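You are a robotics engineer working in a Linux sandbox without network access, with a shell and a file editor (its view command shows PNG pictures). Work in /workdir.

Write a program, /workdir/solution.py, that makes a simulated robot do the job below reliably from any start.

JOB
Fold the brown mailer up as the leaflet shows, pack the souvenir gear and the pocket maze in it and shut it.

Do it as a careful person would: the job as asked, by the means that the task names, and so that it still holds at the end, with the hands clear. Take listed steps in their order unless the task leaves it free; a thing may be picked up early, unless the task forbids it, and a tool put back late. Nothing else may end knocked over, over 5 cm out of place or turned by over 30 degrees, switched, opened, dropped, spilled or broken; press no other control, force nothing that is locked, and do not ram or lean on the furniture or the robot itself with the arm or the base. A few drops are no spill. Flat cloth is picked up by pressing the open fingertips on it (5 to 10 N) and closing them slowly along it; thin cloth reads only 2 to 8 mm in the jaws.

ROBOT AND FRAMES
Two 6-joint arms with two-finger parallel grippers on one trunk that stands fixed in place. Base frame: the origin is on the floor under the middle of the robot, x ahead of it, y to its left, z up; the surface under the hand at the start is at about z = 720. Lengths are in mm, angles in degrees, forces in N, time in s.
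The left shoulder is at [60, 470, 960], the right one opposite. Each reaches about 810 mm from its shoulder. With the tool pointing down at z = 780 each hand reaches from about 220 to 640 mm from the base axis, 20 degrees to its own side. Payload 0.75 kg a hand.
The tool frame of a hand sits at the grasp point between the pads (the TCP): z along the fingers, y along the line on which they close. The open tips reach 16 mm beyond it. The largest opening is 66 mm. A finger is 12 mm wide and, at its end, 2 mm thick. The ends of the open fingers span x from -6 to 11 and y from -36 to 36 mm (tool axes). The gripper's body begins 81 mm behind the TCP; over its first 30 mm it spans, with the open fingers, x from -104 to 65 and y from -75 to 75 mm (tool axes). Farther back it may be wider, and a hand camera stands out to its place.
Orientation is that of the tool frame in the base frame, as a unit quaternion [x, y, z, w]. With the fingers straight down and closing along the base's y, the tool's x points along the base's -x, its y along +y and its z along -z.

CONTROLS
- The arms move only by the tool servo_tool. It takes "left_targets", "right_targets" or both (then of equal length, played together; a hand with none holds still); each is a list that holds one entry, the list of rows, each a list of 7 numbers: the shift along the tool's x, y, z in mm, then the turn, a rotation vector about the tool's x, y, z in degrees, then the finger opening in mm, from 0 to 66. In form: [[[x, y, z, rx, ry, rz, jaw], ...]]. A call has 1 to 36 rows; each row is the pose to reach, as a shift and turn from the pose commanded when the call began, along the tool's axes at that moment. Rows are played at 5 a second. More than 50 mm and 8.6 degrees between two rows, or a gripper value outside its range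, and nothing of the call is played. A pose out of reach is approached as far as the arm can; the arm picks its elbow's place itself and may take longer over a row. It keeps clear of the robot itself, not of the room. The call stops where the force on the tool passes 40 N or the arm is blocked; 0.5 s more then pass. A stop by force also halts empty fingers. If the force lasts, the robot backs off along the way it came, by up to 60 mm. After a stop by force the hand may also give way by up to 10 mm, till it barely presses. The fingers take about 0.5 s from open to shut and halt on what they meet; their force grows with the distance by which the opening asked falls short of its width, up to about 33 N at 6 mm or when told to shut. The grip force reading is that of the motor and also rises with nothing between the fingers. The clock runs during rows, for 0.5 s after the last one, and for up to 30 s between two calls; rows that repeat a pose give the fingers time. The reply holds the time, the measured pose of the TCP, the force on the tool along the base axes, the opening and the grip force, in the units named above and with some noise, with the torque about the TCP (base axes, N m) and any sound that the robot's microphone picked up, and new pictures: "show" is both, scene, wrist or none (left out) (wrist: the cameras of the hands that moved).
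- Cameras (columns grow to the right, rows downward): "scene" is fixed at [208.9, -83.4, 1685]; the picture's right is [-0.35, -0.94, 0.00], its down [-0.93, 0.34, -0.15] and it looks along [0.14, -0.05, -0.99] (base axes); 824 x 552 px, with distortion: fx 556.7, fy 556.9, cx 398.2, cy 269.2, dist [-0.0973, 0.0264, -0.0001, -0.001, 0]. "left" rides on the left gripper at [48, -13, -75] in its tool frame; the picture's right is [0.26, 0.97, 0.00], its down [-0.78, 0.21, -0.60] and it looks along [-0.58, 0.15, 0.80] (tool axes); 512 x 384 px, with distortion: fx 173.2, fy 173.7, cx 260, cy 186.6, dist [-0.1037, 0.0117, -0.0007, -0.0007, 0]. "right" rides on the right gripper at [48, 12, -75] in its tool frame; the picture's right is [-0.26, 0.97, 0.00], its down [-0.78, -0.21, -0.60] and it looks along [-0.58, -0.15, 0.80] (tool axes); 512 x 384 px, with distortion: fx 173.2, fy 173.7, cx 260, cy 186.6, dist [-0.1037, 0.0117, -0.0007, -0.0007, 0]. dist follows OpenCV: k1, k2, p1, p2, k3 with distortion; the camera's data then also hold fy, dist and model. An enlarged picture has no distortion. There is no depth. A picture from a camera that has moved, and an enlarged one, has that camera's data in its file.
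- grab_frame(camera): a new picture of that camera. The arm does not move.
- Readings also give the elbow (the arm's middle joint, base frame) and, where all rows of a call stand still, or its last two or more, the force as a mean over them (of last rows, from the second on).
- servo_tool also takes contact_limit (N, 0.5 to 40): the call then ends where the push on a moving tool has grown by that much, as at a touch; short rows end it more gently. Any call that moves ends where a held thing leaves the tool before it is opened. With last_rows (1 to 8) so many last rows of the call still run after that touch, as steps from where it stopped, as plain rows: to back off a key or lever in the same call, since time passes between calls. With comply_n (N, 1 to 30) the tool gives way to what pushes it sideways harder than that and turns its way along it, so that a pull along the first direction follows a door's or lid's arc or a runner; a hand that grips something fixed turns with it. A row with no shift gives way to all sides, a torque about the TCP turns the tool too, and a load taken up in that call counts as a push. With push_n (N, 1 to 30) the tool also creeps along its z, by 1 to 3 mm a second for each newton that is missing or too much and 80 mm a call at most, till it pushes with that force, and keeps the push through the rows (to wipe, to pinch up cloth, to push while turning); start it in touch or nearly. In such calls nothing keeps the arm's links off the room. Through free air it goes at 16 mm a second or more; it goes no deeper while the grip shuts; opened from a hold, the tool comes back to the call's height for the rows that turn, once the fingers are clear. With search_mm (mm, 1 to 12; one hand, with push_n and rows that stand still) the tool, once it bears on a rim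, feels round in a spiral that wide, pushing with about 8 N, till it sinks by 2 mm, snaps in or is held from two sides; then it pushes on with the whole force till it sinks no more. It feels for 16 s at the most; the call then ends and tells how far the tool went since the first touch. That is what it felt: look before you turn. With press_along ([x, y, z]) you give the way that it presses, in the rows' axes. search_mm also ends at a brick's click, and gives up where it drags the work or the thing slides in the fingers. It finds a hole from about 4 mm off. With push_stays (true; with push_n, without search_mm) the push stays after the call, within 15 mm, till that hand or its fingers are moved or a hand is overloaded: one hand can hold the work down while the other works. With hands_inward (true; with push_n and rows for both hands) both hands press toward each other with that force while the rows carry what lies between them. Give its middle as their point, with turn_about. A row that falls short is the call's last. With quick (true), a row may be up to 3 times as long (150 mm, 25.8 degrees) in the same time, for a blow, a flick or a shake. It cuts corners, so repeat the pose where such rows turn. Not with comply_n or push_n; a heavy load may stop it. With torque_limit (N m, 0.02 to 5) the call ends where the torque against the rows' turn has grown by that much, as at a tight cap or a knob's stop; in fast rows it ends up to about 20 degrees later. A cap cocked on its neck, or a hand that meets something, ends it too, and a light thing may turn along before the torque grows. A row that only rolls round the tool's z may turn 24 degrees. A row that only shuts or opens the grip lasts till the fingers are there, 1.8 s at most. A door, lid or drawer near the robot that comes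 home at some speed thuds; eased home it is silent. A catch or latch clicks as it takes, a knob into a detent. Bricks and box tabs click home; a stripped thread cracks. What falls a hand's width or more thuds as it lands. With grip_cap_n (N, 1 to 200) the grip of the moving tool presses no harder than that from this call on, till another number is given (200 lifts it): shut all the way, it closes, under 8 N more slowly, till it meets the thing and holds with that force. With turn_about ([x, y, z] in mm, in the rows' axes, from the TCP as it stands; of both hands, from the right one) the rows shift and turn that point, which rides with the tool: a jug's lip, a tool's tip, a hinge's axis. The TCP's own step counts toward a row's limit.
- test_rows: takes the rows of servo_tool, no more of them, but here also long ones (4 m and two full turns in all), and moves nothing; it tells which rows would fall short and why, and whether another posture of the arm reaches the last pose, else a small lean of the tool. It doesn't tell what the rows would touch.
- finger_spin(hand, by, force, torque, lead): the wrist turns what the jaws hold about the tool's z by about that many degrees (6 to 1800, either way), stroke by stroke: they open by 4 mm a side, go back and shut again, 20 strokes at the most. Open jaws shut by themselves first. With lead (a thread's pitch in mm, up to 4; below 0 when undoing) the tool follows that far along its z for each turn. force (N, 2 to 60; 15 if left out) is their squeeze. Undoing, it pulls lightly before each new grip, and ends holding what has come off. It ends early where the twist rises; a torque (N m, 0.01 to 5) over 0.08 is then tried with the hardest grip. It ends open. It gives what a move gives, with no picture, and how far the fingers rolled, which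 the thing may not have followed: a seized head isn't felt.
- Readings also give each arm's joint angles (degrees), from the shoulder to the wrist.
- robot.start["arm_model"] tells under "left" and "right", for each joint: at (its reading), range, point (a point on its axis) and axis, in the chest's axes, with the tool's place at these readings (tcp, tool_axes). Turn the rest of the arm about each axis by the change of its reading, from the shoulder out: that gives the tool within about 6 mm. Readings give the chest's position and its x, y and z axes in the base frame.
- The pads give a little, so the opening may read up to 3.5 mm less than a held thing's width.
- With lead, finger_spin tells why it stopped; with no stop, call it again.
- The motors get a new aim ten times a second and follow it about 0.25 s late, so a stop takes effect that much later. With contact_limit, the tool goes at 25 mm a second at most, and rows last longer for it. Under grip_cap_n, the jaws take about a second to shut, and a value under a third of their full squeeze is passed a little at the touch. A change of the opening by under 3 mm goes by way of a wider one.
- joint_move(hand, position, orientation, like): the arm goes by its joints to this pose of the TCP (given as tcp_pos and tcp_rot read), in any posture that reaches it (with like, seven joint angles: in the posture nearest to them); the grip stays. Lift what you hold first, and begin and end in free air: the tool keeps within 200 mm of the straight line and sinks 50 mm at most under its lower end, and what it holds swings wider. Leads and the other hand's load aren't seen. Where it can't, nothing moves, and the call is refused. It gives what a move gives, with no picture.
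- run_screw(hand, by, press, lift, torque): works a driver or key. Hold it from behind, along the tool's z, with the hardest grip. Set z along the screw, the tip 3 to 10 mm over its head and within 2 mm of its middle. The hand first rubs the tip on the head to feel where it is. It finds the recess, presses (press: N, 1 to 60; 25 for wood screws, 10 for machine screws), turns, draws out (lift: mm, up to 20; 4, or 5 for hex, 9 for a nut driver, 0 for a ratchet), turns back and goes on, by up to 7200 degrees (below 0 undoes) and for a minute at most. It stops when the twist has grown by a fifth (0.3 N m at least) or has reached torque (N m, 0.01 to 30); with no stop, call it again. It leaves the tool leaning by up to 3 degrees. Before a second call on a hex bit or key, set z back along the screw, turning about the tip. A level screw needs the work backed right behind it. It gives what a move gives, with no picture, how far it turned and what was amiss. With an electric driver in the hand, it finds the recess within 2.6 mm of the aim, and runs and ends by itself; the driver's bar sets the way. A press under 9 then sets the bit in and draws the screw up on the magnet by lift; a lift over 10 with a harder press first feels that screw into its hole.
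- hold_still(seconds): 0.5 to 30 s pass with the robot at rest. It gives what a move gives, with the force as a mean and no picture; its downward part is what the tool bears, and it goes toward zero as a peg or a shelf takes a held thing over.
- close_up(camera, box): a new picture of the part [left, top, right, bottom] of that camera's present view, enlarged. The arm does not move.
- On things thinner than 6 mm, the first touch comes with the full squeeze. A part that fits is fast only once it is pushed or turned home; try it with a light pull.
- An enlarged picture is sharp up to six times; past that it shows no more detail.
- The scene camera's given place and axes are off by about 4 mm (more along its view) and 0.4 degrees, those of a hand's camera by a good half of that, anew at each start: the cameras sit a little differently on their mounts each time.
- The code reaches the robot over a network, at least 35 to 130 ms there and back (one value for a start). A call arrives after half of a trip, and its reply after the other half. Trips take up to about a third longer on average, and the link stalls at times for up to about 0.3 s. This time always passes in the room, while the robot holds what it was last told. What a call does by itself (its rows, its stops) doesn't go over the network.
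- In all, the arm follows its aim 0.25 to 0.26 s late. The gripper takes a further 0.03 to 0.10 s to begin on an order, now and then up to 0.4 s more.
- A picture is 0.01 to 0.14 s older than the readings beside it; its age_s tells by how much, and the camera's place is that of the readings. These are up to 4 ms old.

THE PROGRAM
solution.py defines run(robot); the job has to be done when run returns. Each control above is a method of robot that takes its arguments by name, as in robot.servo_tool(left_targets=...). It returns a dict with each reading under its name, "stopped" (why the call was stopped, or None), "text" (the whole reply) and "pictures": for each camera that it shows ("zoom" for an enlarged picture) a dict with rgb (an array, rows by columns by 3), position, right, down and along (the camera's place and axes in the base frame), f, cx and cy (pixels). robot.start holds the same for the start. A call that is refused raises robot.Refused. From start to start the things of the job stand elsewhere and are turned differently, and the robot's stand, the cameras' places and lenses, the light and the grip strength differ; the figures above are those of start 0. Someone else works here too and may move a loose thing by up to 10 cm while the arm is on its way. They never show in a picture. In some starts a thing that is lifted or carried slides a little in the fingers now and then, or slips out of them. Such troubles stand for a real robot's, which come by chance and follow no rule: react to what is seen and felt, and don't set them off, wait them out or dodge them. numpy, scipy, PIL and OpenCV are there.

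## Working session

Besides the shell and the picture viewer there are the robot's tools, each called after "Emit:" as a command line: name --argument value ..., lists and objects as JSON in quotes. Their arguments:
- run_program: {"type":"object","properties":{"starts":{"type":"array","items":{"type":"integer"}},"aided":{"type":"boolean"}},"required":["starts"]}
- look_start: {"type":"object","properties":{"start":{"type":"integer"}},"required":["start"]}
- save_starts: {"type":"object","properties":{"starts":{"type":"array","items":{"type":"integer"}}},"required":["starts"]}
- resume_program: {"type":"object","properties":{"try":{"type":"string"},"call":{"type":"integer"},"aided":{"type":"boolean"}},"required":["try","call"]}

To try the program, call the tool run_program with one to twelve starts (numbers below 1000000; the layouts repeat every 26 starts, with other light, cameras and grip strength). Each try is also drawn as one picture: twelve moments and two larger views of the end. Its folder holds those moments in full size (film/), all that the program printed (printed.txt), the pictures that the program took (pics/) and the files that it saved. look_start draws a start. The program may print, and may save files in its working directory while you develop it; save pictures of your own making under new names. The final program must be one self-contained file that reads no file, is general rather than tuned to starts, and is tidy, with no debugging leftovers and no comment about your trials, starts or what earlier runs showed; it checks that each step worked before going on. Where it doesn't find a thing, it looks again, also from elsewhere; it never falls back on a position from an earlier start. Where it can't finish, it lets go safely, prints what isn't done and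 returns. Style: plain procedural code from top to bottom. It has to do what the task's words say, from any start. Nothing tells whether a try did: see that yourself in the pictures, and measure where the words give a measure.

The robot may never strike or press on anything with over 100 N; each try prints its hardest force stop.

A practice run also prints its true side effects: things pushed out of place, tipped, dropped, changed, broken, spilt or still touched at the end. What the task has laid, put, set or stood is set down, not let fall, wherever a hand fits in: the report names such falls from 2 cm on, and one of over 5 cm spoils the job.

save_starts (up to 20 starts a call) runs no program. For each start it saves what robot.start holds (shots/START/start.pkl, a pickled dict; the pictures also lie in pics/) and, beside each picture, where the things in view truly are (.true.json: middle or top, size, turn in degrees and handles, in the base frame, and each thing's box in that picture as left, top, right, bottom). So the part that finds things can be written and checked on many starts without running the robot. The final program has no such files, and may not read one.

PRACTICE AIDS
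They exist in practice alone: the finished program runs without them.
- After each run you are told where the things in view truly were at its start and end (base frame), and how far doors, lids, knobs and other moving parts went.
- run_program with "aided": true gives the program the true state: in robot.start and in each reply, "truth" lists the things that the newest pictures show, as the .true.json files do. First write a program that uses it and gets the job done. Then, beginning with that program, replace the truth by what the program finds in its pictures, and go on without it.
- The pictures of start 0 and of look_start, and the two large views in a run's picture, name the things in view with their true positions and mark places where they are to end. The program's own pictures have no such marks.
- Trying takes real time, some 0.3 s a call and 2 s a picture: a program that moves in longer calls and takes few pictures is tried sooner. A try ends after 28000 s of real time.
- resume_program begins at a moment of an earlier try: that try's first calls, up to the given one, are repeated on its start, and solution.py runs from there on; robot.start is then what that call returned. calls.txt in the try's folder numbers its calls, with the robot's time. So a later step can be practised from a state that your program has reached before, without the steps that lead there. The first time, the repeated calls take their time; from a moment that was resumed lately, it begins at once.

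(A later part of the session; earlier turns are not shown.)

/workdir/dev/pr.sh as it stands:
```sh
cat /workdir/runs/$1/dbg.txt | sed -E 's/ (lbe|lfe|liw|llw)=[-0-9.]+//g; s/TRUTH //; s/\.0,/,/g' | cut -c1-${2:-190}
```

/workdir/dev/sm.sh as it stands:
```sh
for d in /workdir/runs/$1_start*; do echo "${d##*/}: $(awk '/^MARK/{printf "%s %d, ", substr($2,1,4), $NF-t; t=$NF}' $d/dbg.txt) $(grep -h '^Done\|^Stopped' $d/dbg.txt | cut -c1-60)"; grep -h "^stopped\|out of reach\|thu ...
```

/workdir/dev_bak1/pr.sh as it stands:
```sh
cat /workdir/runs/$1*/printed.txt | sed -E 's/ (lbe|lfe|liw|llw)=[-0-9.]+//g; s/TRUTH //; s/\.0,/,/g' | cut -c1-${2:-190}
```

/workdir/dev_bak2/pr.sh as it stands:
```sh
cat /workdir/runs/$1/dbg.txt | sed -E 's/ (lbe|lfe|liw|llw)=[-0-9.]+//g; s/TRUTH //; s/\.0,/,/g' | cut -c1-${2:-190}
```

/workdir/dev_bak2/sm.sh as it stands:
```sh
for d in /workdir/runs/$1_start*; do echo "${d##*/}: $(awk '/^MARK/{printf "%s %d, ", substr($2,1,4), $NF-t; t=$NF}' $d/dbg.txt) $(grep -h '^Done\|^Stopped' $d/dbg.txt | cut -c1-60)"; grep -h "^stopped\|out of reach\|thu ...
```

Emit:
run_program --starts '[1,6,5,22,16,4,2,17]' --aided true

```text
start 1: the program ran to its end; ended at 212 s after 119 calls; force stops 0; side effects: none; picture: runs/066_start1/film.png
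truly, at the start (base frame, mm): brown mailer middle [388.0, 223.0, 721.0], turned -64.0 degrees; souvenir gear middle [458.0, -71.0, 728.0], turned -57.0 degrees; brown mailer inside top [391.0, 224.0, 723.0], turned -64.0 degrees; pocket maze middle [569.0, 41.0, 728.0], turned 149.0 degrees; brown mailer back wall middle [462.0, 258.0, 721.0], turned to -0.0 degrees (shut 90.0, open 0.0); brown mailer left back ear middle [414.0, 355.0, 721.0], turned to 0.0 degrees (shut 90.0, open 0.0); brown mailer left lid wing middle [492.0, 382.0, 721.0], turned to 0.0 degrees (shut 90.0, open 0.0); brown mailer lid middle [534.0, 293.0, 721.0], turned to -0.0 degrees (shut 90.0, open 0.0); brown mailer left outer wall middle [337.0, 329.0, 721.0], turned to -0.0 degrees (shut 90.0, open 0.0); brown mailer tuck flap middle [603.0, 326.0, 721.0], turned to -0.0 degrees (shut 90.0, open 0.0); brown mailer left wall top middle [322.0, 359.0, 721.0], turned to 0.0 degrees (shut 90.0, open 0.0); brown mailer right lid wing middle [577.0, 204.0, 721.0], turned to 0.0 degrees (shut 90.0, open 0.0); brown mailer right back ear middle [507.0, 160.0, 721.0], turned to 0.0 degrees (shut 90.0, open 0.0); brown mailer left inner wall middle [308.0, 388.0, 721.0], turned to 0.0 degrees (shut 90.0, open 0.0); brown mailer left front ear middle [268.0, 285.0, 721.0], turned to -0.0 degrees (shut 90.0, open 0.0); brown mailer front wall middle [314.0, 187.0, 721.0], turned to 0.0 degrees (shut 90.0, open 0.0)
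truly, at the end (base frame, mm): brown mailer middle [388.0, 223.0, 721.0], turned -64.0 degrees; souvenir gear middle [523.0, -72.0, 728.0], turned -75.0 degrees; brown mailer inside top [391.0, 224.0, 723.0], turned -64.0 degrees; pocket maze middle [490.0, -133.0, 728.0], turned 123.0 degrees; brown mailer left outer wall middle [337.0, 329.0, 721.0], turned to -0.0 degrees (shut 90.0, open 0.0); brown mailer left front ear middle [268.0, 285.0, 721.0], turned to -0.0 degrees (shut 90.0, open 0.0); brown mailer left wall top middle [322.0, 359.0, 721.0], turned to 0.0 degrees (shut 90.0, open 0.0); brown mailer left inner wall middle [308.0, 388.0, 721.0], turned to 0.0 degrees (shut 90.0, open 0.0); brown mailer left back ear middle [414.0, 355.0, 721.0], turned to 0.0 degrees (shut 90.0, open 0.0); brown mailer front wall middle [314.0, 187.0, 721.0], turned to 0.0 degrees (shut 90.0, open 0.0); brown mailer back wall middle [462.0, 258.0, 721.0], turned to -0.0 degrees (shut 90.0, open 0.0); brown mailer left lid wing middle [492.0, 382.0, 721.0], turned to 0.0 degrees (shut 90.0, open 0.0); brown mailer right front ear middle [362.0, 91.0, 721.0], turned to -0.0 degrees (shut 90.0, open 0.0); brown mailer lid middle [534.0, 293.0, 721.0], turned to -0.0 degrees (shut 90.0, open 0.0); brown mailer right outer wall middle [439.0, 116.0, 721.0], turned to -0.0 degrees (shut 90.0, open 0.0); brown mailer right back ear middle [507.0, 160.0, 721.0], turned to 0.0 degrees (shut 90.0, open 0.0)
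truly, parts that move: brown mailer back wall turns from 90 (shut) to 0 (open) degrees: -0 at the start, -0 to -0 on the way, -0 at the end; brown mailer left back ear turns from 90 (shut) to 0 (open) degrees: 0 at the start, 0 to 0 on the way, 0 at the end; brown mailer left lid wing turns from 90 (shut) to 0 (open) degrees: 0 at the start, 0 to 0 on the way, 0 at the end; brown mailer lid turns from 90 (shut) to 0 (open) degrees: -0 at the start, -0 to -0 on the way, -0 at the end; brown mailer left outer wall turns from 90 (shut) to 0 (open) degrees: -0 at the start, -0 to -0 on the way, -0 at the end; brown mailer tuck flap turns from 90 (shut) to 0 (open) degrees: -0 at the start, -0 to -0 on the way, -0 at the end; brown mailer left wall top turns from 90 (shut) to 0 (open) degrees: 0 at the start, 0 to 0 on the way, 0 at the end; brown mailer right lid wing turns from 90 (shut) to 0 (open) degrees: 0 at the start, 0 to 0 on the way, 0 at the end
The step broke off: the mailer is out of the right hand's reach
The step broke off: the mailer is out of the right hand's reach
The step broke off: the mailer is out of the right hand's reach
Stopped: the blank could not be laid out. Not done: fold the mailer; pack the gear and the maze; shut the mailer

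start 6: the program ran to its end; ended at 559 s after 320 calls; force stops 0; side effects: none; picture: runs/066_start6/film.png
truly, at the start (base frame, mm): brown mailer middle [307.0, -39.0, 721.0], turned -83.0 degrees; souvenir gear middle [231.0, -217.0, 728.0], turned 16.0 degrees; brown mailer inside top [311.0, -39.0, 723.0], turned -83.0 degrees; pocket maze middle [491.0, -206.0, 728.0], turned 146.0 degrees; brown mailer left lid wing middle [456.0, 80.0, 721.0], turned to 0.0 degrees (shut 90.0, open 0.0); brown mailer left back ear middle [373.0, 78.0, 721.0], turned to 0.0 degrees (shut 90.0, open 0.0); brown mailer back wall middle [388.0, -29.0, 721.0], turned to -0.0 degrees (shut 90.0, open 0.0); brown mailer lid middle [468.0, -18.0, 721.0], turned to -0.0 degrees (shut 90.0, open 0.0); brown mailer left outer wall middle [292.0, 78.0, 721.0], turned to -0.0 degrees (shut 90.0, open 0.0); brown mailer left wall top middle [287.0, 110.0, 721.0], turned to 0.0 degrees (shut 90.0, open 0.0); brown mailer tuck flap middle [544.0, -8.0, 721.0], turned to -0.0 degrees (shut 90.0, open 0.0); brown mailer left inner wall middle [283.0, 142.0, 721.0], turned to 0.0 degrees (shut 90.0, open 0.0); brown mailer right lid wing middle [481.0, -116.0, 721.0], turned to 0.0 degrees (shut 90.0, open 0.0); brown mailer right back ear middle [401.0, -136.0, 721.0], turned to 0.0 degrees (shut 90.0, open 0.0); mailer leaflet middle [690.0, 35.0, 853.0], turned -83.0 degrees; brown mailer left front ear middle [213.0, 57.0, 721.0], turned to -0.0 degrees (shut 90.0, open 0.0)
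truly, at the end (base frame, mm): brown mailer middle [360.0, 16.0, 721.0], turned -90.0 degrees; brown mailer inside top [364.0, 16.0, 723.0], turned -90.0 degrees; pocket maze middle [488.0, -129.0, 728.0], turned 154.0 degrees; brown mailer left inner wall middle [359.0, 198.0, 729.0], turned to 14.1 degrees (shut 90.0, open 0.0); brown mailer right inner wall middle [360.0, -166.0, 729.0], turned to 14.5 degrees (shut 90.0, open 0.0); brown mailer left wall top middle [359.0, 167.0, 722.0], turned to -0.4 degrees (shut 90.0, open 0.0); purple plug middle [350.0, 468.0, 728.0], turned -90.0 degrees; brown mailer left outer wall middle [359.0, 134.0, 722.0], turned to 0.1 degrees (shut 90.0, open 0.0); brown mailer right wall top middle [360.0, -135.0, 722.0], turned to 0.3 degrees (shut 90.0, open 0.0); brown mailer left front ear middle [279.0, 124.0, 728.0], turned to 0.1 degrees (shut 90.0, open 0.0); brown mailer left back ear middle [433.0, 124.0, 740.0], turned to 0.4 degrees (shut 90.0, open 0.0); brown mailer left lid wing middle [492.0, 114.0, 797.0], turned to 14.9 degrees (shut 90.0, open 0.0); brown mailer right outer wall middle [360.0, -102.0, 722.0], turned to 0.0 degrees (shut 90.0, open 0.0); brown mailer right front ear middle [280.0, -92.0, 728.0], turned to 0.5 degrees (shut 90.0, open 0.0); purple lead middle [243.0, 505.0, 723.0]; brown mailer right back ear middle [434.0, -92.0, 740.0], turned to 0.2 degrees (shut 90.0, open 0.0)
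truly, parts that move: brown mailer left lid wing turns from 90 (shut) to 0 (open) degrees: 0 at the start, 0 to 36.8 on the way, 14.9 at the end; brown mailer left back ear turns from 90 (shut) to 0 (open) degrees: 0 at the start, 0 to 0.4 on the way, 0.4 at the end; brown mailer back wall turns from 90 (shut) to 0 (open) degrees: -0 at the start, -0.2 to 58.9 on the way, 40.6 at the end; brown mailer lid turns from 90 (shut) to 0 (open) degrees: -0 at the start, -0.2 to 6.6 on the way, -0.2 at the end; brown mailer left outer wall turns from 90 (shut) to 0 (open) degrees: -0 at the start, -0.2 to 0.2 on the way, 0.1 at the end; brown mailer left wall top turns from 90 (shut) to 0 (open) degrees: 0 at the start, -1 to 0.8 on the way, -0.4 at the end; brown mailer tuck flap turns from 90 (shut) to 0 (open) degrees: -0 at the start, -0 to 0.4 on the way, 0.3 at the end; brown mailer left inner wall turns from 90 (shut) to 0 (open) degrees: 0 at the start, 0 to 38.1 on the way, 14.1 at the end
The step broke off: a row fell short
The step broke off: a row fell short
The step broke off: a row fell short
The step broke off: a row fell short
The step broke off: a row fell short
Stopped: the front wall does not stand. Not done: fold the mailer; pack the gear and the maze; shut the mailer

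start 5: the program ran to its end; ended at 1330 s after 652 calls; force stops 0; side effects: none; picture: runs/066_start5/film.png
truly, at the start (base frame, mm): brown mailer middle [289.0, 23.0, 721.0], turned -113.0 degrees; souvenir gear middle [323.0, -282.0, 728.0], turned 63.0 degrees; brown mailer inside top [293.0, 21.0, 723.0], turned -113.0 degrees; pocket maze middle [437.0, -141.0, 731.0], turned 165.0 degrees; brown mailer back wall middle [365.0, -9.0, 721.0], turned to -0.0 degrees (shut 90.0, open 0.0); brown mailer right lid wing middle [402.0, -131.0, 721.0], turned to -0.0 degrees (shut 90.0, open 0.0); brown mailer left back ear middle [405.0, 91.0, 721.0], turned to 0.0 degrees (shut 90.0, open 0.0); brown mailer left outer wall middle [334.0, 132.0, 721.0], turned to -0.0 degrees (shut 90.0, open 0.0); brown mailer lid middle [439.0, -40.0, 721.0], turned to -0.0 degrees (shut 90.0, open 0.0); brown mailer left wall top middle [347.0, 162.0, 721.0], turned to -0.0 degrees (shut 90.0, open 0.0); brown mailer left lid wing middle [477.0, 51.0, 721.0], turned to 0.0 degrees (shut 90.0, open 0.0); brown mailer right back ear middle [322.0, -108.0, 721.0], turned to 0.0 degrees (shut 90.0, open 0.0); brown mailer front wall middle [214.0, 54.0, 721.0], turned to -0.0 degrees (shut 90.0, open 0.0); brown mailer left front ear middle [256.0, 153.0, 721.0], turned to -0.0 degrees (shut 90.0, open 0.0); brown mailer left inner wall middle [359.0, 192.0, 721.0], turned to -0.0 degrees (shut 90.0, open 0.0); brown mailer right inner wall middle [219.0, -146.0, 722.0], turned to -0.0 degrees (shut 90.0, open 0.0)
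truly, at the end (base frame, mm): brown mailer left wall top middle [326.0, 118.0, 781.0], turned to 83.4 degrees (shut 90.0, open 0.0); brown mailer left outer wall middle [326.0, 121.0, 751.0], turned to 89.6 degrees (shut 90.0, open 0.0); brown mailer left inner wall middle [326.0, 114.0, 752.0], turned to 95.8 degrees (shut 90.0, open 0.0); brown mailer left lid wing middle [327.0, 108.0, 757.0], turned to 92.7 degrees (shut 90.0, open 0.0); purple plug middle [400.0, 468.0, 728.0], turned -90.0 degrees; brown mailer right wall top middle [338.0, -52.0, 781.0], turned to 83.8 degrees (shut 90.0, open 0.0); brown mailer lid middle [332.0, 33.0, 778.0], turned to 91.2 degrees (shut 90.0, open 0.0); brown mailer right outer wall middle [338.0, -56.0, 751.0], turned to 89.6 degrees (shut 90.0, open 0.0); brown mailer right inner wall middle [338.0, -49.0, 752.0], turned to 95.5 degrees (shut 90.0, open 0.0); brown mailer back wall middle [384.0, 36.0, 751.0], turned to 91.3 degrees (shut 90.0, open 0.0); brown mailer tuck flap middle [282.0, 29.0, 750.0], turned to 88.3 degrees (shut 90.0, open 0.0); brown mailer front wall middle [279.0, 29.0, 751.0], turned to 89.0 degrees (shut 90.0, open 0.0)
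truly, parts that move: brown mailer back wall turns from 90 (shut) to 0 (open) degrees: -0 at the start, -0.1 to 143.1 on the way, 91.3 at the end; brown mailer right lid wing turns from 90 (shut) to 0 (open) degrees: -0 at the start, -2 to 158.5 on the way, 92.9 at the end; brown mailer left back ear turns from 90 (shut) to 0 (open) degrees: 0 at the start, -16.6 to 137 on the way, 89.5 at the end; brown mailer left outer wall turns from 90 (shut) to 0 (open) degrees: -0 at the start, -0.2 to 90.5 on the way, 89.6 at the end; brown mailer lid turns from 90 (shut) to 0 (open) degrees: -0 at the start, -3.7 to 91.3 on the way, 91.2 at the end; brown mailer left wall top turns from 90 (shut) to 0 (open) degrees: -0 at the start, -0 to 93.2 on the way, 83.4 at the end; brown mailer left lid wing turns from 90 (shut) to 0 (open) degrees: 0 at the start, 0 to 158.1 on the way, 92.7 at the end; brown mailer right back ear turns from 90 (shut) to 0 (open) degrees: 0 at the start, -19.2 to 139.1 on the way, 89.5 at the end
Done.

start 22: the program ran to its end; ended at 1332 s after 656 calls; force stops 0; side effects: none; picture: runs/066_start22/film.png
truly, at the start (base frame, mm): brown mailer middle [360.0, 27.0, 721.0], turned -127.0 degrees; souvenir gear middle [337.0, -220.0, 728.0], turned -133.0 degrees; brown mailer inside top [363.0, 25.0, 723.0], turned -127.0 degrees; pocket maze middle [448.0, -142.0, 731.0], turned -96.0 degrees; brown mailer right lid wing middle [431.0, -150.0, 721.0], turned to -0.0 degrees (shut 90.0, open 0.0); brown mailer right back ear middle [360.0, -108.0, 721.0], turned to 0.0 degrees (shut 90.0, open 0.0); brown mailer lid middle [490.0, -71.0, 721.0], turned to -0.0 degrees (shut 90.0, open 0.0); brown mailer tuck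 flap middle [551.0, -117.0, 721.0], turned to 0.0 degrees (shut 90.0, open 0.0); brown mailer front wall middle [295.0, 76.0, 722.0], turned to -0.0 degrees (shut 90.0, open 0.0); brown mailer back wall middle [426.0, -22.0, 721.0], turned to -0.0 degrees (shut 90.0, open 0.0); brown mailer left front ear middle [360.0, 162.0, 722.0], turned to -0.0 degrees (shut 90.0, open 0.0); brown mailer right wall top middle [269.0, -94.0, 721.0], turned to -0.0 degrees (shut 90.0, open 0.0); brown mailer right inner wall middle [250.0, -120.0, 722.0], turned to -0.0 degrees (shut 90.0, open 0.0); brown mailer right outer wall middle [289.0, -68.0, 721.0], turned to 0.0 degrees (shut 90.0, open 0.0); brown mailer left outer wall middle [431.0, 121.0, 721.0], turned to -0.0 degrees (shut 90.0, open 0.0); brown mailer left wall top middle [450.0, 148.0, 722.0], turned to -0.0 degrees (shut 90.0, open 0.0)
truly, at the end (base frame, mm): brown mailer left wall top middle [342.0, 125.0, 781.0], turned to 83.7 degrees (shut 90.0, open 0.0); brown mailer left outer wall middle [342.0, 128.0, 751.0], turned to 89.6 degrees (shut 90.0, open 0.0); brown mailer left inner wall middle [343.0, 121.0, 752.0], turned to 95.6 degrees (shut 90.0, open 0.0); purple plug middle [400.0, 468.0, 728.0], turned -90.0 degrees; brown mailer right wall top middle [347.0, -45.0, 781.0], turned to 81.6 degrees (shut 90.0, open 0.0); brown mailer lid middle [345.0, 40.0, 778.0], turned to 91.3 degrees (shut 90.0, open 0.0); brown mailer right outer wall middle [347.0, -49.0, 751.0], turned to 89.6 degrees (shut 90.0, open 0.0); brown mailer right inner wall middle [347.0, -42.0, 753.0], turned to 97.6 degrees (shut 90.0, open 0.0); brown mailer front wall middle [292.0, 38.0, 751.0], turned to 89.0 degrees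 (shut 90.0, open 0.0); brown mailer tuck flap middle [295.0, 39.0, 750.0], turned to 88.3 degrees (shut 90.0, open 0.0); brown mailer back wall middle [396.0, 41.0, 751.0], turned to 91.3 degrees (shut 90.0, open 0.0)
truly, parts that move: brown mailer right lid wing turns from 90 (shut) to 0 (open) degrees: -0 at the start, -0.6 to 156.6 on the way, 92 at the end; brown mailer right back ear turns from 90 (shut) to 0 (open) degrees: 0 at the start, -18.7 to 138.7 on the way, 89.5 at the end; brown mailer lid turns from 90 (shut) to 0 (open) degrees: -0 at the start, -2.2 to 91.3 on the way, 91.3 at the end; brown mailer tuck flap turns from 90 (shut) to 0 (open) degrees: 0 at the start, 0 to 121.5 on the way, 88.3 at the end; brown mailer front wall turns from 90 (shut) to 0 (open) degrees: -0 at the start, -0 to 143.3 on the way, 89 at the end; brown mailer back wall turns from 90 (shut) to 0 (open) degrees: -0 at the start, -0.1 to 142.9 on the way, 91.3 at the end; brown mailer left front ear turns from 90 (shut) to 0 (open) degrees: -0 at the start, -19.2 to 137.6 on the way, 89.4 at the end; brown mailer right wall top turns from 90 (shut) to 0 (open) degrees: -0 at the start, -0 to 89.8 on the way, 81.6 at the end
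Done.

start 16: the program ran to its end; ended at 244 s after 141 calls; force stops 0; side effects: none; picture: runs/066_start16/film.png
truly, at the start (base frame, mm): brown mailer middle [320.0, 151.0, 721.0], turned -67.0 degrees; souvenir gear middle [257.0, -81.0, 728.0], turned 141.0 degrees; brown mailer inside top [323.0, 153.0, 723.0], turned -67.0 degrees; pocket maze middle [543.0, -23.0, 728.0], turned -137.0 degrees; brown mailer right inner wall middle [393.0, -17.0, 721.0], turned to 0.0 degrees (shut 90.0, open 0.0); brown mailer right wall top middle [380.0, 13.0, 721.0], turned to 0.0 degrees (shut 90.0, open 0.0); brown mailer right front ear middle [289.0, 20.0, 721.0], turned to -0.0 degrees (shut 90.0, open 0.0); brown mailer right outer wall middle [367.0, 43.0, 721.0], turned to -0.0 degrees (shut 90.0, open 0.0); brown mailer right back ear middle [437.0, 84.0, 721.0], turned to 0.0 degrees (shut 90.0, open 0.0); brown mailer left back ear middle [351.0, 282.0, 721.0], turned to 0.0 degrees (shut 90.0, open 0.0); brown mailer back wall middle [395.0, 184.0, 721.0], turned to -0.0 degrees (shut 90.0, open 0.0); brown mailer left outer wall middle [273.0, 259.0, 721.0], turned to -0.0 degrees (shut 90.0, open 0.0); brown mailer front wall middle [245.0, 118.0, 721.0], turned to 0.0 degrees (shut 90.0, open 0.0); brown mailer left wall top middle [260.0, 289.0, 721.0], turned to 0.0 degrees (shut 90.0, open 0.0); brown mailer left lid wing middle [430.0, 306.0, 721.0], turned to 0.0 degrees (shut 90.0, open 0.0); brown mailer lid middle [469.0, 216.0, 721.0], turned to -0.0 degrees (shut 90.0, open 0.0)
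truly, at the end (base frame, mm): brown mailer middle [311.0, 104.0, 722.0], turned -83.0 degrees; souvenir gear middle [488.0, -136.0, 728.0], turned 96.0 degrees; brown mailer inside top [315.0, 104.0, 723.0], turned -83.0 degrees; pocket maze middle [518.0, -77.0, 728.0], turned -108.0 degrees; brown mailer left inner wall middle [289.0, 286.0, 722.0], turned to -0.0 degrees (shut 90.0, open 0.0); brown mailer left wall top middle [293.0, 254.0, 722.0], turned to 1.0 degrees (shut 90.0, open 0.0); brown mailer left outer wall middle [297.0, 221.0, 722.0], turned to 0.0 degrees (shut 90.0, open 0.0); brown mailer left back ear middle [378.0, 221.0, 722.0], turned to 0.1 degrees (shut 90.0, open 0.0); brown mailer left front ear middle [218.0, 202.0, 722.0], turned to 0.1 degrees (shut 90.0, open 0.0); brown mailer left lid wing middle [461.0, 221.0, 722.0], turned to 0.1 degrees (shut 90.0, open 0.0); brown mailer back wall middle [392.0, 114.0, 722.0], turned to -0.0 degrees (shut 90.0, open 0.0); brown mailer front wall middle [230.0, 94.0, 722.0], turned to 0.2 degrees (shut 90.0, open 0.0); brown mailer right inner wall middle [332.0, -78.0, 722.0], turned to 0.2 degrees (shut 90.0, open 0.0); brown mailer lid middle [472.0, 123.0, 722.0], turned to 0.0 degrees (shut 90.0, open 0.0); brown mailer right wall top middle [329.0, -46.0, 722.0], turned to 0.4 degrees (shut 90.0, open 0.0); brown mailer tuck flap middle [548.0, 132.0, 721.0], turned to -0.0 degrees (shut 90.0, open 0.0)
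truly, parts that move: brown mailer right inner wall turns from 90 (shut) to 0 (open) degrees: 0 at the start, 0 to 0.2 on the way, 0.2 at the end; brown mailer right wall top turns from 90 (shut) to 0 (open) degrees: 0 at the start, -0.1 to 0.4 on the way, 0.4 at the end; brown mailer right front ear turns from 90 (shut) to 0 (open) degrees: -0 at the start, -0 to -0 on the way, -0 at the end; brown mailer right outer wall turns from 90 (shut) to 0 (open) degrees: -0 at the start, -0 to -0 on the way, 0 at the end; brown mailer right back ear turns from 90 (shut) to 0 (open) degrees: 0 at the start, 0 to 0 on the way, 0 at the end; brown mailer left back ear turns from 90 (shut) to 0 (open) degrees: 0 at the start, 0 to 0.2 on the way, 0.1 at the end; brown mailer back wall turns from 90 (shut) to 0 (open) degrees: -0 at the start, -0 to -0 on the way, -0 at the end; brown mailer left outer wall turns from 90 (shut) to 0 (open) degrees: -0 at the start, -0.1 to -0 on the way, 0 at the end
Stopped: the blank could not be laid out. Not done: fold the mailer; pack the gear and the maze; shut the mailer

start 4: the program ran to its end; ended at 1277 s after 629 calls; force stops 0; side effects: none; picture: runs/066_start4/film.png
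truly, at the start (base frame, mm): brown mailer middle [325.0, -11.0, 721.0], turned -58.0 degrees; souvenir gear middle [286.0, -186.0, 730.0], turned 99.0 degrees; brown mailer inside top [328.0, -9.0, 723.0], turned -58.0 degrees; pocket maze middle [531.0, -117.0, 728.0], turned -58.0 degrees; brown mailer right inner wall middle [423.0, -165.0, 721.0], turned to 0.0 degrees (shut 90.0, open 0.0); brown mailer right front ear middle [315.0, -145.0, 721.0], turned to -0.0 degrees (shut 90.0, open 0.0); brown mailer right wall top middle [406.0, -138.0, 721.0], turned to 0.0 degrees (shut 90.0, open 0.0); brown mailer right outer wall middle [388.0, -110.0, 721.0], turned to -0.0 degrees (shut 90.0, open 0.0); brown mailer left outer wall middle [262.0, 89.0, 721.0], turned to -0.0 degrees (shut 90.0, open 0.0); brown mailer left wall top middle [244.0, 117.0, 721.0], turned to 0.0 degrees (shut 90.0, open 0.0); brown mailer left front ear middle [199.0, 37.0, 721.0], turned to -0.0 degrees (shut 90.0, open 0.0); brown mailer left back ear middle [335.0, 124.0, 721.0], turned to 0.0 degrees (shut 90.0, open 0.0); brown mailer front wall middle [256.0, -55.0, 721.0], turned to -0.0 degrees (shut 90.0, open 0.0); brown mailer back wall middle [394.0, 33.0, 721.0], turned to -0.0 degrees (shut 90.0, open 0.0); brown mailer left inner wall middle [227.0, 144.0, 721.0], turned to 0.0 degrees (shut 90.0, open 0.0); brown mailer right back ear middle [451.0, -59.0, 721.0], turned to 0.0 degrees (shut 90.0, open 0.0)
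truly, at the end (base frame, mm): brown mailer left wall top middle [328.0, 127.0, 781.0], turned to 80.4 degrees (shut 90.0, open 0.0); brown mailer left outer wall middle [328.0, 130.0, 751.0], turned to 89.6 degrees (shut 90.0, open 0.0); brown mailer left inner wall middle [328.0, 123.0, 753.0], turned to 98.8 degrees (shut 90.0, open 0.0); brown mailer left front ear middle [298.0, 126.0, 750.0], turned to 89.5 degrees (shut 90.0, open 0.0); brown mailer left lid wing middle [329.0, 117.0, 757.0], turned to 94.1 degrees (shut 90.0, open 0.0); brown mailer lid middle [329.0, 41.0, 778.0], turned to 91.3 degrees (shut 90.0, open 0.0); brown mailer right wall top middle [330.0, -44.0, 781.0], turned to 82.6 degrees (shut 90.0, open 0.0); purple plug middle [400.0, 518.0, 728.0], turned -90.0 degrees; brown mailer right outer wall middle [330.0, -47.0, 751.0], turned to 89.6 degrees (shut 90.0, open 0.0); brown mailer tuck flap middle [279.0, 41.0, 750.0], turned to 88.3 degrees (shut 90.0, open 0.0); brown mailer front wall middle [276.0, 41.0, 751.0], turned to 88.5 degrees (shut 90.0, open 0.0); brown mailer right inner wall middle [330.0, -40.0, 752.0], turned to 96.6 degrees (shut 90.0, open 0.0); brown mailer back wall middle [381.0, 42.0, 751.0], turned to 91.3 degrees (shut 90.0, open 0.0); brown mailer right lid wing middle [331.0, -35.0, 757.0], turned to 92.0 degrees (shut 90.0, open 0.0); purple lead middle [293.0, 555.0, 723.0]
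truly, parts that move: brown mailer right inner wall turns from 90 (shut) to 0 (open) degrees: 0 at the start, 0 to 108.8 on the way, 96.6 at the end; brown mailer right front ear turns from 90 (shut) to 0 (open) degrees: -0 at the start, -11.9 to 146.1 on the way, 89.4 at the end; brown mailer right wall top turns from 90 (shut) to 0 (open) degrees: 0 at the start, 0 to 87.5 on the way, 82.6 at the end; brown mailer right outer wall turns from 90 (shut) to 0 (open) degrees: -0 at the start, -0.2 to 90.6 on the way, 89.6 at the end; brown mailer left outer wall turns from 90 (shut) to 0 (open) degrees: -0 at the start, -0.2 to 90.5 on the way, 89.6 at the end; brown mailer left wall top turns from 90 (shut) to 0 (open) degrees: 0 at the start, 0 to 92.3 on the way, 80.4 at the end; brown mailer left front ear turns from 90 (shut) to 0 (open) degrees: -0 at the start, -11.9 to 137.7 on the way, 89.5 at the end; brown mailer left back ear turns from 90 (shut) to 0 (open) degrees: 0 at the start, -16.6 to 137.3 on the way, 89.5 at the end
Done.

start 2: the program ran to its end; ended at 1311 s after 634 calls; force stops 0; side effects: none; picture: runs/066_start2/film.png
truly, at the start (base frame, mm): brown mailer middle [335.0, 81.0, 721.0], turned -109.0 degrees; souvenir gear middle [293.0, -111.0, 731.0], turned -66.0 degrees; brown mailer inside top [339.0, 79.0, 723.0], turned -109.0 degrees; pocket maze middle [559.0, -127.0, 728.0], turned -70.0 degrees; brown mailer right inner wall middle [276.0, -93.0, 721.0], turned to 0.0 degrees (shut 90.0, open 0.0); brown mailer right wall top middle [287.0, -62.0, 721.0], turned to 0.0 degrees (shut 90.0, open 0.0); brown mailer front wall middle [258.0, 107.0, 722.0], turned to -0.0 degrees (shut 90.0, open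 0.0); brown mailer left outer wall middle [373.0, 192.0, 721.0], turned to 0.0 degrees (shut 90.0, open 0.0); brown mailer left front ear middle [294.0, 209.0, 721.0], turned to -0.0 degrees (shut 90.0, open 0.0); brown mailer right back ear middle [377.0, -47.0, 721.0], turned to -0.0 degrees (shut 90.0, open 0.0); brown mailer right outer wall middle [297.0, -31.0, 721.0], turned to -0.0 degrees (shut 90.0, open 0.0); brown mailer left wall top middle [384.0, 223.0, 721.0], turned to 0.0 degrees (shut 90.0, open 0.0); brown mailer back wall middle [413.0, 54.0, 721.0], turned to -0.0 degrees (shut 90.0, open 0.0); brown mailer left back ear middle [446.0, 157.0, 721.0], turned to 0.0 degrees (shut 90.0, open 0.0); brown mailer left inner wall middle [394.0, 254.0, 721.0], turned to 0.0 degrees (shut 90.0, open 0.0); brown mailer right lid wing middle [458.0, -65.0, 721.0], turned to 0.0 degrees (shut 90.0, open 0.0)
truly, at the end (base frame, mm): brown mailer left wall top middle [344.0, 123.0, 781.0], turned to 83.0 degrees (shut 90.0, open 0.0); brown mailer left outer wall middle [344.0, 127.0, 751.0], turned to 89.6 degrees (shut 90.0, open 0.0); brown mailer left inner wall middle [344.0, 120.0, 752.0], turned to 96.3 degrees (shut 90.0, open 0.0); brown mailer left lid wing middle [345.0, 115.0, 757.0], turned to 91.9 degrees (shut 90.0, open 0.0); brown mailer right wall top middle [348.0, -47.0, 781.0], turned to 84.1 degrees (shut 90.0, open 0.0); brown mailer lid middle [347.0, 38.0, 778.0], turned to 91.2 degrees (shut 90.0, open 0.0); brown mailer right outer wall middle [349.0, -50.0, 751.0], turned to 89.5 degrees (shut 90.0, open 0.0); brown mailer right inner wall middle [348.0, -43.0, 752.0], turned to 95.1 degrees (shut 90.0, open 0.0); brown mailer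 front wall middle [293.0, 37.0, 751.0], turned to 88.4 degrees (shut 90.0, open 0.0); brown mailer tuck flap middle [296.0, 37.0, 750.0], turned to 88.3 degrees (shut 90.0, open 0.0); mailer leaflet middle [742.0, 232.0, 853.0], turned -95.0 degrees
truly, parts that move: brown mailer right inner wall turns from 90 (shut) to 0 (open) degrees: 0 at the start, -0.3 to 108.9 on the way, 95.1 at the end; brown mailer right wall top turns from 90 (shut) to 0 (open) degrees: 0 at the start, 0 to 91.1 on the way, 84.1 at the end; brown mailer front wall turns from 90 (shut) to 0 (open) degrees: -0 at the start, -0 to 139.9 on the way, 88.4 at the end; brown mailer left outer wall turns from 90 (shut) to 0 (open) degrees: 0 at the start, -0.2 to 90.5 on the way, 89.6 at the end; brown mailer left front ear turns from 90 (shut) to 0 (open) degrees: -0 at the start, -10.6 to 137.8 on the way, 89.4 at the end; brown mailer right back ear turns from 90 (shut) to 0 (open) degrees: -0 at the start, -19.1 to 139.2 on the way, 89.6 at the end; brown mailer right outer wall turns from 90 (shut) to 0 (open) degrees: -0 at the start, -0.2 to 90.6 on the way, 89.5 at the end; brown mailer left wall top turns from 90 (shut) to 0 (open) degrees: 0 at the start, 0 to 95.6 on the way, 83 at the end
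Done.

start 17: the program ran to its end; ended at 1339 s after 632 calls; force stops 0; side effects: none; picture: runs/066_start17/film.png
truly, at the start (base frame, mm): brown mailer middle [264.0, 71.0, 721.0], turned -110.0 degrees; souvenir gear middle [220.0, -204.0, 728.0], turned -53.0 degrees; brown mailer inside top [268.0, 70.0, 723.0], turned -110.0 degrees; pocket maze middle [354.0, -204.0, 728.0], turned -16.0 degrees; brown mailer back wall middle [341.0, 43.0, 721.0], turned to -0.0 degrees (shut 90.0, open 0.0); brown mailer lid middle [417.0, 16.0, 721.0], turned to -0.0 degrees (shut 90.0, open 0.0); brown mailer left back ear middle [377.0, 145.0, 721.0], turned to 0.0 degrees (shut 90.0, open 0.0); brown mailer left lid wing middle [451.0, 108.0, 721.0], turned to 0.0 degrees (shut 90.0, open 0.0); brown mailer right back ear middle [303.0, -58.0, 721.0], turned to 0.0 degrees (shut 90.0, open 0.0); brown mailer left outer wall middle [304.0, 182.0, 721.0], turned to -0.0 degrees (shut 90.0, open 0.0); brown mailer right lid wing middle [383.0, -77.0, 721.0], turned to 0.0 degrees (shut 90.0, open 0.0); brown mailer tuck flap middle [489.0, -10.0, 721.0], turned to -0.0 degrees (shut 90.0, open 0.0); brown mailer right outer wall middle [224.0, -40.0, 721.0], turned to -0.0 degrees (shut 90.0, open 0.0); brown mailer left wall top middle [316.0, 213.0, 721.0], turned to 0.0 degrees (shut 90.0, open 0.0); brown mailer front wall middle [187.0, 99.0, 721.0], turned to 0.0 degrees (shut 90.0, open 0.0); brown mailer right wall top middle [212.0, -70.0, 721.0], turned to 0.0 degrees (shut 90.0, open 0.0)
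truly, at the end (base frame, mm): brown mailer left wall top middle [341.0, 120.0, 781.0], turned to 83.5 degrees (shut 90.0, open 0.0); brown mailer left outer wall middle [341.0, 124.0, 751.0], turned to 89.6 degrees (shut 90.0, open 0.0); brown mailer left inner wall middle [341.0, 116.0, 752.0], turned to 95.8 degrees (shut 90.0, open 0.0); brown mailer left lid wing middle [342.0, 110.0, 757.0], turned to 94.2 degrees (shut 90.0, open 0.0); brown mailer right wall top middle [336.0, -50.0, 781.0], turned to 83.3 degrees (shut 90.0, open 0.0); brown mailer lid middle [339.0, 35.0, 778.0], turned to 91.3 degrees (shut 90.0, open 0.0); brown mailer right outer wall middle [336.0, -53.0, 751.0], turned to 89.6 degrees (shut 90.0, open 0.0); brown mailer right inner wall middle [336.0, -46.0, 752.0], turned to 95.9 degrees (shut 90.0, open 0.0); brown mailer front wall middle [286.0, 37.0, 751.0], turned to 89.0 degrees (shut 90.0, open 0.0); brown mailer tuck flap middle [289.0, 37.0, 750.0], turned to 88.3 degrees (shut 90.0, open 0.0); mailer leaflet middle [705.0, 115.0, 853.0], turned -91.0 degrees
truly, parts that move: brown mailer back wall turns from 90 (shut) to 0 (open) degrees: -0 at the start, -0.2 to 143.2 on the way, 91.3 at the end; brown mailer lid turns from 90 (shut) to 0 (open) degrees: -0 at the start, -3 to 91.3 on the way, 91.3 at the end; brown mailer left back ear turns from 90 (shut) to 0 (open) degrees: 0 at the start, -16.9 to 140 on the way, 89.5 at the end; brown mailer left lid wing turns from 90 (shut) to 0 (open) degrees: 0 at the start, 0 to 160.3 on the way, 94.2 at the end; brown mailer right back ear turns from 90 (shut) to 0 (open) degrees: 0 at the start, -19.4 to 139.7 on the way, 89.5 at the end; brown mailer left outer wall turns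 from 90 (shut) to 0 (open) degrees: -0 at the start, -0.2 to 90.5 on the way, 89.6 at the end; brown mailer right lid wing turns from 90 (shut) to 0 (open) degrees: 0 at the start, 0 to 158.8 on the way, 92.6 at the end; brown mailer tuck flap turns from 90 (shut) to 0 (open) degrees: -0 at the start, -0.5 to 121.7 on the way, 88.3 at the end
Done.
```

```bash
cd /workdir/dev; sh sm.sh 066; sh pr.sh 066_start16 200; sh pr.sh 066_start6 200
```

```text
066_start1: end 212,  Stopped: the blank could not be laid out. Not done: fold the
066_start16: end 243,  Stopped: the blank could not be laid out. Not done: fold the
066_start17: laid 234, cent 108, prie 124, wall 98, ears 128, rais 105, clos 77, clos 81, pack 119, wing 180, crea 23, end 55,  Done.
066_start2: laid 261, cent 106, prie 96, wall 96, ears 126, rais 100, clos 77, clos 81, pack 106, wing 179, crea 23, end 54,  Done.
066_start22: laid 251, cent 102, prie 96, wall 93, ears 125, rais 98, clos 75, clos 77, pack 160, wing 176, crea 23, end 53,  Done.
066_start4: laid 210, cent 101, prie 96, wall 95, ears 124, rais 102, clos 76, clos 79, pack 133, wing 177, crea 23, end 55,  Done.
      stopped: 608 stopped in row 6 (left hand): the held thing left the tool; the commanded pose is now the measured one
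066_start5: laid 266, cent 104, prie 125, wall 93, ears 126, rais 100, clos 76, clos 80, pack 106, wing 172, crea 24, end 53,  Done.
066_start6: laid 187, cent 103, prie 150, end 117,  Stopped: the front wall does not stand. Not done: fold the m
      TEXT 206 ["left hand : row 1 (row 1: the arm would meet the robot's body; short by 14.0 mm and 2.0 degrees)"]
      stopped: 206 a row fell short
      TEXT 224 ["left hand : row 1 (row 1: the arm would meet the robot's body; short by 13.0 mm and 2.0 degrees)"]
      stopped: 224 a row fell short
      TEXT 258 ["left hand : row 1 (row 1: the arm would meet the robot's body; short by 13.0 mm and 1.0 degrees)"]
      stopped: 258 a row fell short
      TEXT 279 ["left hand : row 1 (row 1: the arm would meet the robot's body; short by 12.0 mm and 0.0 degrees)"]
      stopped: 279 a row fell short
      TEXT 300 ["left hand : row 1 (row 1: the arm would meet the robot's body; short by 11.0 mm and 1.0 degrees)"]
      stopped: 300 a row fell short
1.0 0.99 0.9 1.0 0.89 0.98 0.96 0.89 1.0 0.98 0.95 0.99 calib 0.6487967604466356 [-0.2 -0.1  0.3 -0.9 -0.2 -2.5  1.   0.6  2.8 -0.2 -0.  -0.  -0.5 -0.1 -0.1  3.1 -1.4  2.6 -1.5  0.8  2.3 -0.2 -0.1  0.
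found souvenir gear [250.5 -82. ] None
found pocket maze [546.2 -17.3] (270, -130, 880)
leg pocket maze [9.0]
pick pocket maze right [ 4.7  4.4 -7.7] [546.2 -17.3] [547.9 -16.4] [543, -23, 728.0]
gripped j54.6 g29.7 F[ 2.1 -7.9  2.5] [320, 151, 721.0] -67.0 0 
carried pocket maze [522.5 -68. ]
leg souvenir gear [10.4]
pick souvenir gear right [-3.2  7.2 -6.2] [250.5 -82. ] [258.9 -74.5] [257, -81, 728.0]
gripped j53.8 g30.0 F[ 1.3 -5.7  5.9] [320, 151, 721.0] -67.0 0 
carried souvenir gear [ 494.8 -124.9]
  fit left 0.94 [321.2 155.5] -66.2 moved [-0.7  0.5] 
survey [320, 151, 721.0] -67.0 0 
press l tip [-123.4   30.7    2.5] err [1.6 0.7 0.1] rot [ 0.3 -0.1 -0.1] F [-3.1 -0.6 11.6] w 0.0 23.8
press r tip [184.3 -17.1   3. ] err [-0.7  2.9  0.6] rot [0.3 0.  0.2] F [ 0.5 -0.4 11.1] w 0.0 23.3
  fit left 0.17 1.00 [338.8 108.9] -71.4 moved [ 1.1 39.8] 
survey [338, 105, 721.0] -72.0 0 
  fit left 0.94 [339.6 109.6] -71.4 moved [-0.4  1. ] 
survey [338, 105, 721.0] -72.0 0 
press l tip [-126.3   29.9    2.4] err [-1.3 -0.1 -0. ] rot [ 0.1  0.2 -0.3] F [-6.5 -3.7 14.6] w 0.0 23.3
press r tip [184.1 -18.9   2.8] err [-0.9  1.1  0.4] rot [ 0.1  0.  -0. ] F [ 5.7 -7.2 14. ] w 0.0 23.3
  fit left 0.28 1.00 [334.  105.7] -74.5 moved [ 4.3 35. ] 
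survey [332, 101, 721.0] -75.0 0 
  fit left 0.95 [334.2 105.6] -74.6 moved [0.1 0.2] 
survey [332, 101, 721.0] -75.0 0 
press l tip [-125.    29.8    2.3] err [-0.  -0.2 -0.1] rot [0.1 0.  0.2] F [-5.  -3.3 13. ] w 0.0 23.1
press r tip [122.8 -22.6   2.8] err [-2.2  2.4  0.4] rot [0.2 0.1 0. ] F [ 7.6 -7.3 11.4] w 0.0 23.9
  fit left 0.99 [312.2 108.3] -83.1 moved [ 1.7 13.2] 
survey [311, 104, 722.0] -83.0 0 
Stopped: the blank could not be laid out. Not done: fold the mailer; pack the gear and the maze; shut the mailer
end [311, 104, 722.0] -83.0 0 
 None None None 
MARK end call 141 t 243.6
1.0 0.93 0.86 1.0 0.96 1.0 0.74 0.75 0.79 1.0 0.87 0.81 0.92 calib 1.0473790265315843 [-2.4 -0.1 -0.2  5.9  0.8  0.5  0.4 -0.6  0.8 -0.1  0.2  0.1  0.   0.2  0.2 -0.5 -1.   3.2  3.   0.9 -2.5  0.1 -0.
found souvenir gear [ 234.4 -220.7] (270, -130, 880)
found pocket maze [ 493.7 -215.6] None
  fit left 0.95 [308.2 -41.1] -82.3 moved [-0.9 -0.3] 
survey [307, -39, 721.0] -83.0 0 
press l tip [-124.5   30.6    3.2] err [0.5 0.6 0.8] rot [0.1 0.  0.2] F [-5.7 -1.7 15. ] w 0.0 25.9
press r tip [124.1  30.    1.5] err [-0.9 -0.  -0.9] rot [-0.2  0.2  0.2] F [ 3.2 -4.  13.9] w 0.0 26.0
  fit left 0.96 [301.3 100.3] -88.5 moved [9.7 2.3] 
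survey [300, 102, 721.0] -89.0 0 
leg pocket maze [15.6]
pick pocket maze right [ 1.2  0.7 -9.9] [ 493.7 -215.6] [ 494. -208.] [491, -206, 728.0]
gripped j54.1 g32.7 F[ 5.5 -9.1  2.9] [300, 102, 721.0] -89.0 0 
carried pocket maze [ 492.  -130.8]
leg souvenir gear [-99, 10.1, -101, -3.4, 11.4]
pick souvenir gear right [-3.1 -1.4 -9.4] [ 234.4 -220.7] [ 233.1 -219.3] [231, -217, 728.0]
gripped j53.1 g33.1 F[-2.2  2.8  7.9] [300, 102, 721.0] -89.0 0 
carried souvenir gear [ 311.5 -122.1]
leg souvenir gear [13.4]
pick souvenir gear right [ 0.5  5.3 -8.5] [ 311.5 -122.1] [ 309.  -121.8] [308, -119, 731.0]
gripped j52.0 g33.1 F[ 5.3 -5.   4.7] [300, 102, 722.0] -89.0 0 
carried souvenir gear [523.1 -65.5]
 [300, 102, 722.0] -89.0 0 
MARK laid out call 98 t 187.0
  fit left 0.99 [301.7  99.1] -88.4 moved [1.2 0.3] 
shut j56.9 g9.0 F[-2.  -0.5 25. ] [300, 102, 722.0] -89.0 0 
rolled j46.5 g7.9 F[-14.6  -9.5  24.8] [300, 102, 722.0] -89.0 0
  fit left 0.96 0.96 [302.2  95.1] -89.4 moved [4.  0.5] lw=9.1
survey [301, 97, 722.0] -90.0 0
  fit left 1.00 [302.6  96.4] -89.5 moved [-1.3  0.4] 
press r tip [ 66.  -31.7   2.4] err [-2.  -0.7  0. ] rot [-0.3  0.4  0. ] F [ 7.  -3.7 26.8] w 0.0 25.3
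  fit left 0.92 0.60 [304.7  95.2] -90.8 moved [1.2 2.1] b=46.4 lw=14.2
survey [303, 97, 721.0] -91.0 0 bw=45.8
press l tip [-128.5   -9.3    3.2] err [1.5 0.7 0.8] rot [-0.  -0.3 -0.1] F [-2.9 -4.8 16.7] w 0.0 25.4
press r tip [129.6  -9.3   2.4] err [-0.4  0.7  0. ] rot [-0.2  0.3  0.1] F [ 4.2 -4.3 12.1] w 0.0 25.2
  fit left 0.92 [351.5  34.6] -90.7 moved [-4.6 -3.5] b=41.2
survey [349, 36, 722.0] -91.0 0 bw=41.2
 None None None 
MARK centred call 155 t 290.9
  fit right 0.83 [350.7  33.7] -90.5 moved [ 1.  -0.8] 
shut j60.8 g8.6 F[ 5.9 -5.  20.3] [349, 35, 722.0] -91.0 0 bw=41.2
rolled j58.6 g11.9 F[ 9.8 -4.8 22.3] [349, 35, 722.0] -91.0 0 bw=41.2 riw=36.0 rwt=3.8
  fit right 0.91 0.91 [350.5  32.2] -90.4 moved [ 1.5 -0.2] ri=16.4
survey [349, 35, 722.0] -91.0 0 bw=41.1 riw=14.8
  fit left 0.95 [350.1  33.5] -90.6 moved [-1.2 -0.4] 
shut j59.8 g8.7 F[-5.6 -5.1 24.3] [349, 35, 722.0] -91.0 0 bw=41.1 riw=14.8
rolled j54.2 g12.9 F[-10.4  -8.1  26.9] [349, 35, 722.0] -91.0 0 bw=41.1 riw=14.8
  fit left 0.93 0.93 [352.6  28.4] -90.7 moved [5.1 2.5] li=12.7
survey [351, 30, 722.0] -91.0 0 bw=40.9 riw=14.8
  fit left 0.99 [351.6  27.7] -90.7 moved [ 0.7 -1. ] 
TEXT 206 ["left hand out of reach, approached as far as the arm can: row 1 (row 1: the arm would meet the robot's body; short by 14.0 mm and 2.0 degrees)"]
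stopped: 206 a row fell short
The step broke off: a row fell short
  fit left 0.92 0.92 [354.2  27.4] -90.4 moved [0.3 2.6] f=0.8
survey [352, 29, 721.0] -91.0 0 bw=40.9 riw=14.8
  fit left 0.98 [352.9  26.6] -90.5 moved [ 0.8 -1.2] 
TEXT 224 ["left hand out of reach, approached as far as the arm can: row 1 (row 1: the arm would meet the robot's body; short by 13.0 mm and 2.0 degrees)"]
stopped: 224 a row fell short
The step broke off: a row fell short
  fit left 0.92 0.92 [354.1  27.7] -90.5 moved [-1.1  1.1] f=0.2
survey [352, 29, 721.0] -91.0 0 bw=40.9 riw=14.8
  fit left 0.98 [353.1  26.4] -90.4 moved [ 1.3 -1. ] 
shut j62.6 g4.0 F[-8.  -4.2 23.6] [351, 29, 721.0] -91.0 0 bw=40.9
rolled j56.0 g12.9 F[-10.   -9.5  24.8] [352, 29, 721.0] -91.0 0 bw=40.9 fw=36.0
  fit left 0.92 0.92 [357.6  26.2] -90.2 moved [0.2 4.6] f=13.5
survey [356, 28, 721.0] -91.0 0 bw=40.9 fw=12.6 riw=14.7
 None None None 
MARK pried call 250 t 441.6
press r tip [65.5 25.3  1.5] err [-0.5  0.3 -0.9] rot [ 0.2  0.  -0. ] F [ 9.3 -9.4 29.3] w 0.1 26.2
  fit left 0.93 [357.2  25.8] -90.1 moved [ 0.4 -0.4] f=13.7
TEXT 258 ["left hand out of reach, approached as far as the arm can: row 1 (row 1: the arm would meet the robot's body; short by 13.0 mm and 1.0 degrees)"]
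stopped: 258 a row fell short
The step broke off: a row fell short
  fit left 0.74 0.93 [358.5  22.2] -90.0 moved [3.6 1.3] f=13.7 b=41.2
survey [357, 24, 721.0] -90.0 0 bw=40.9 fw=12.6 riw=14.6
press r tip [64.8 25.   1.7] err [-1.2  0.  -0.7] rot [0.1 0.1 0.1] F [ 9.  -9.  28.3] w 0.0 25.0
  fit left 0.98 [358.   21.7] -89.9 moved [ 0.5 -0.5] f=13.5
TEXT 279 ["left hand out of reach, approached as far as the arm can: row 1 (row 1: the arm would meet the robot's body; short by 12.0 mm and 0.0 degrees)"]
stopped: 279 a row fell short
The step broke off: a row fell short
  fit left 0.73 0.93 [360.   17.4] -89.7 moved [4.2 2. ] f=14.0 b=40.8
survey [358, 19, 721.0] -90.0 0 bw=40.7 fw=12.6 riw=14.6
press r tip [65.1 25.2  1.7] err [-0.9  0.2 -0.7] rot [ 0.1 -0.   0. ] F [ 9.3 -6.9 28.6] w 0.1 25.8
  fit left 0.94 [359.5  16.7] -89.7 moved [ 0.7 -0.6] f=13.7
TEXT 300 ["left hand out of reach, approached as far as the arm can: row 1 (row 1: the arm would meet the robot's body; short by 11.0 mm and 1.0 degrees)"]
stopped: 300 a row fell short
The step broke off: a row fell short
  fit left 0.72 0.93 [361.4  14.6] -89.5 moved [2.1 1.9] f=13.6 b=40.6
survey [360, 16, 721.0] -90.0 0 bw=40.6 fw=12.6 riw=14.5
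Stopped: the front wall does not stand. Not done: fold the mailer; pack the gear and the maze; shut the mailer
end [360, 16, 721.0] -90.0 0 riw=14.5
 None None None 
MARK end call 320 t 558.6
```

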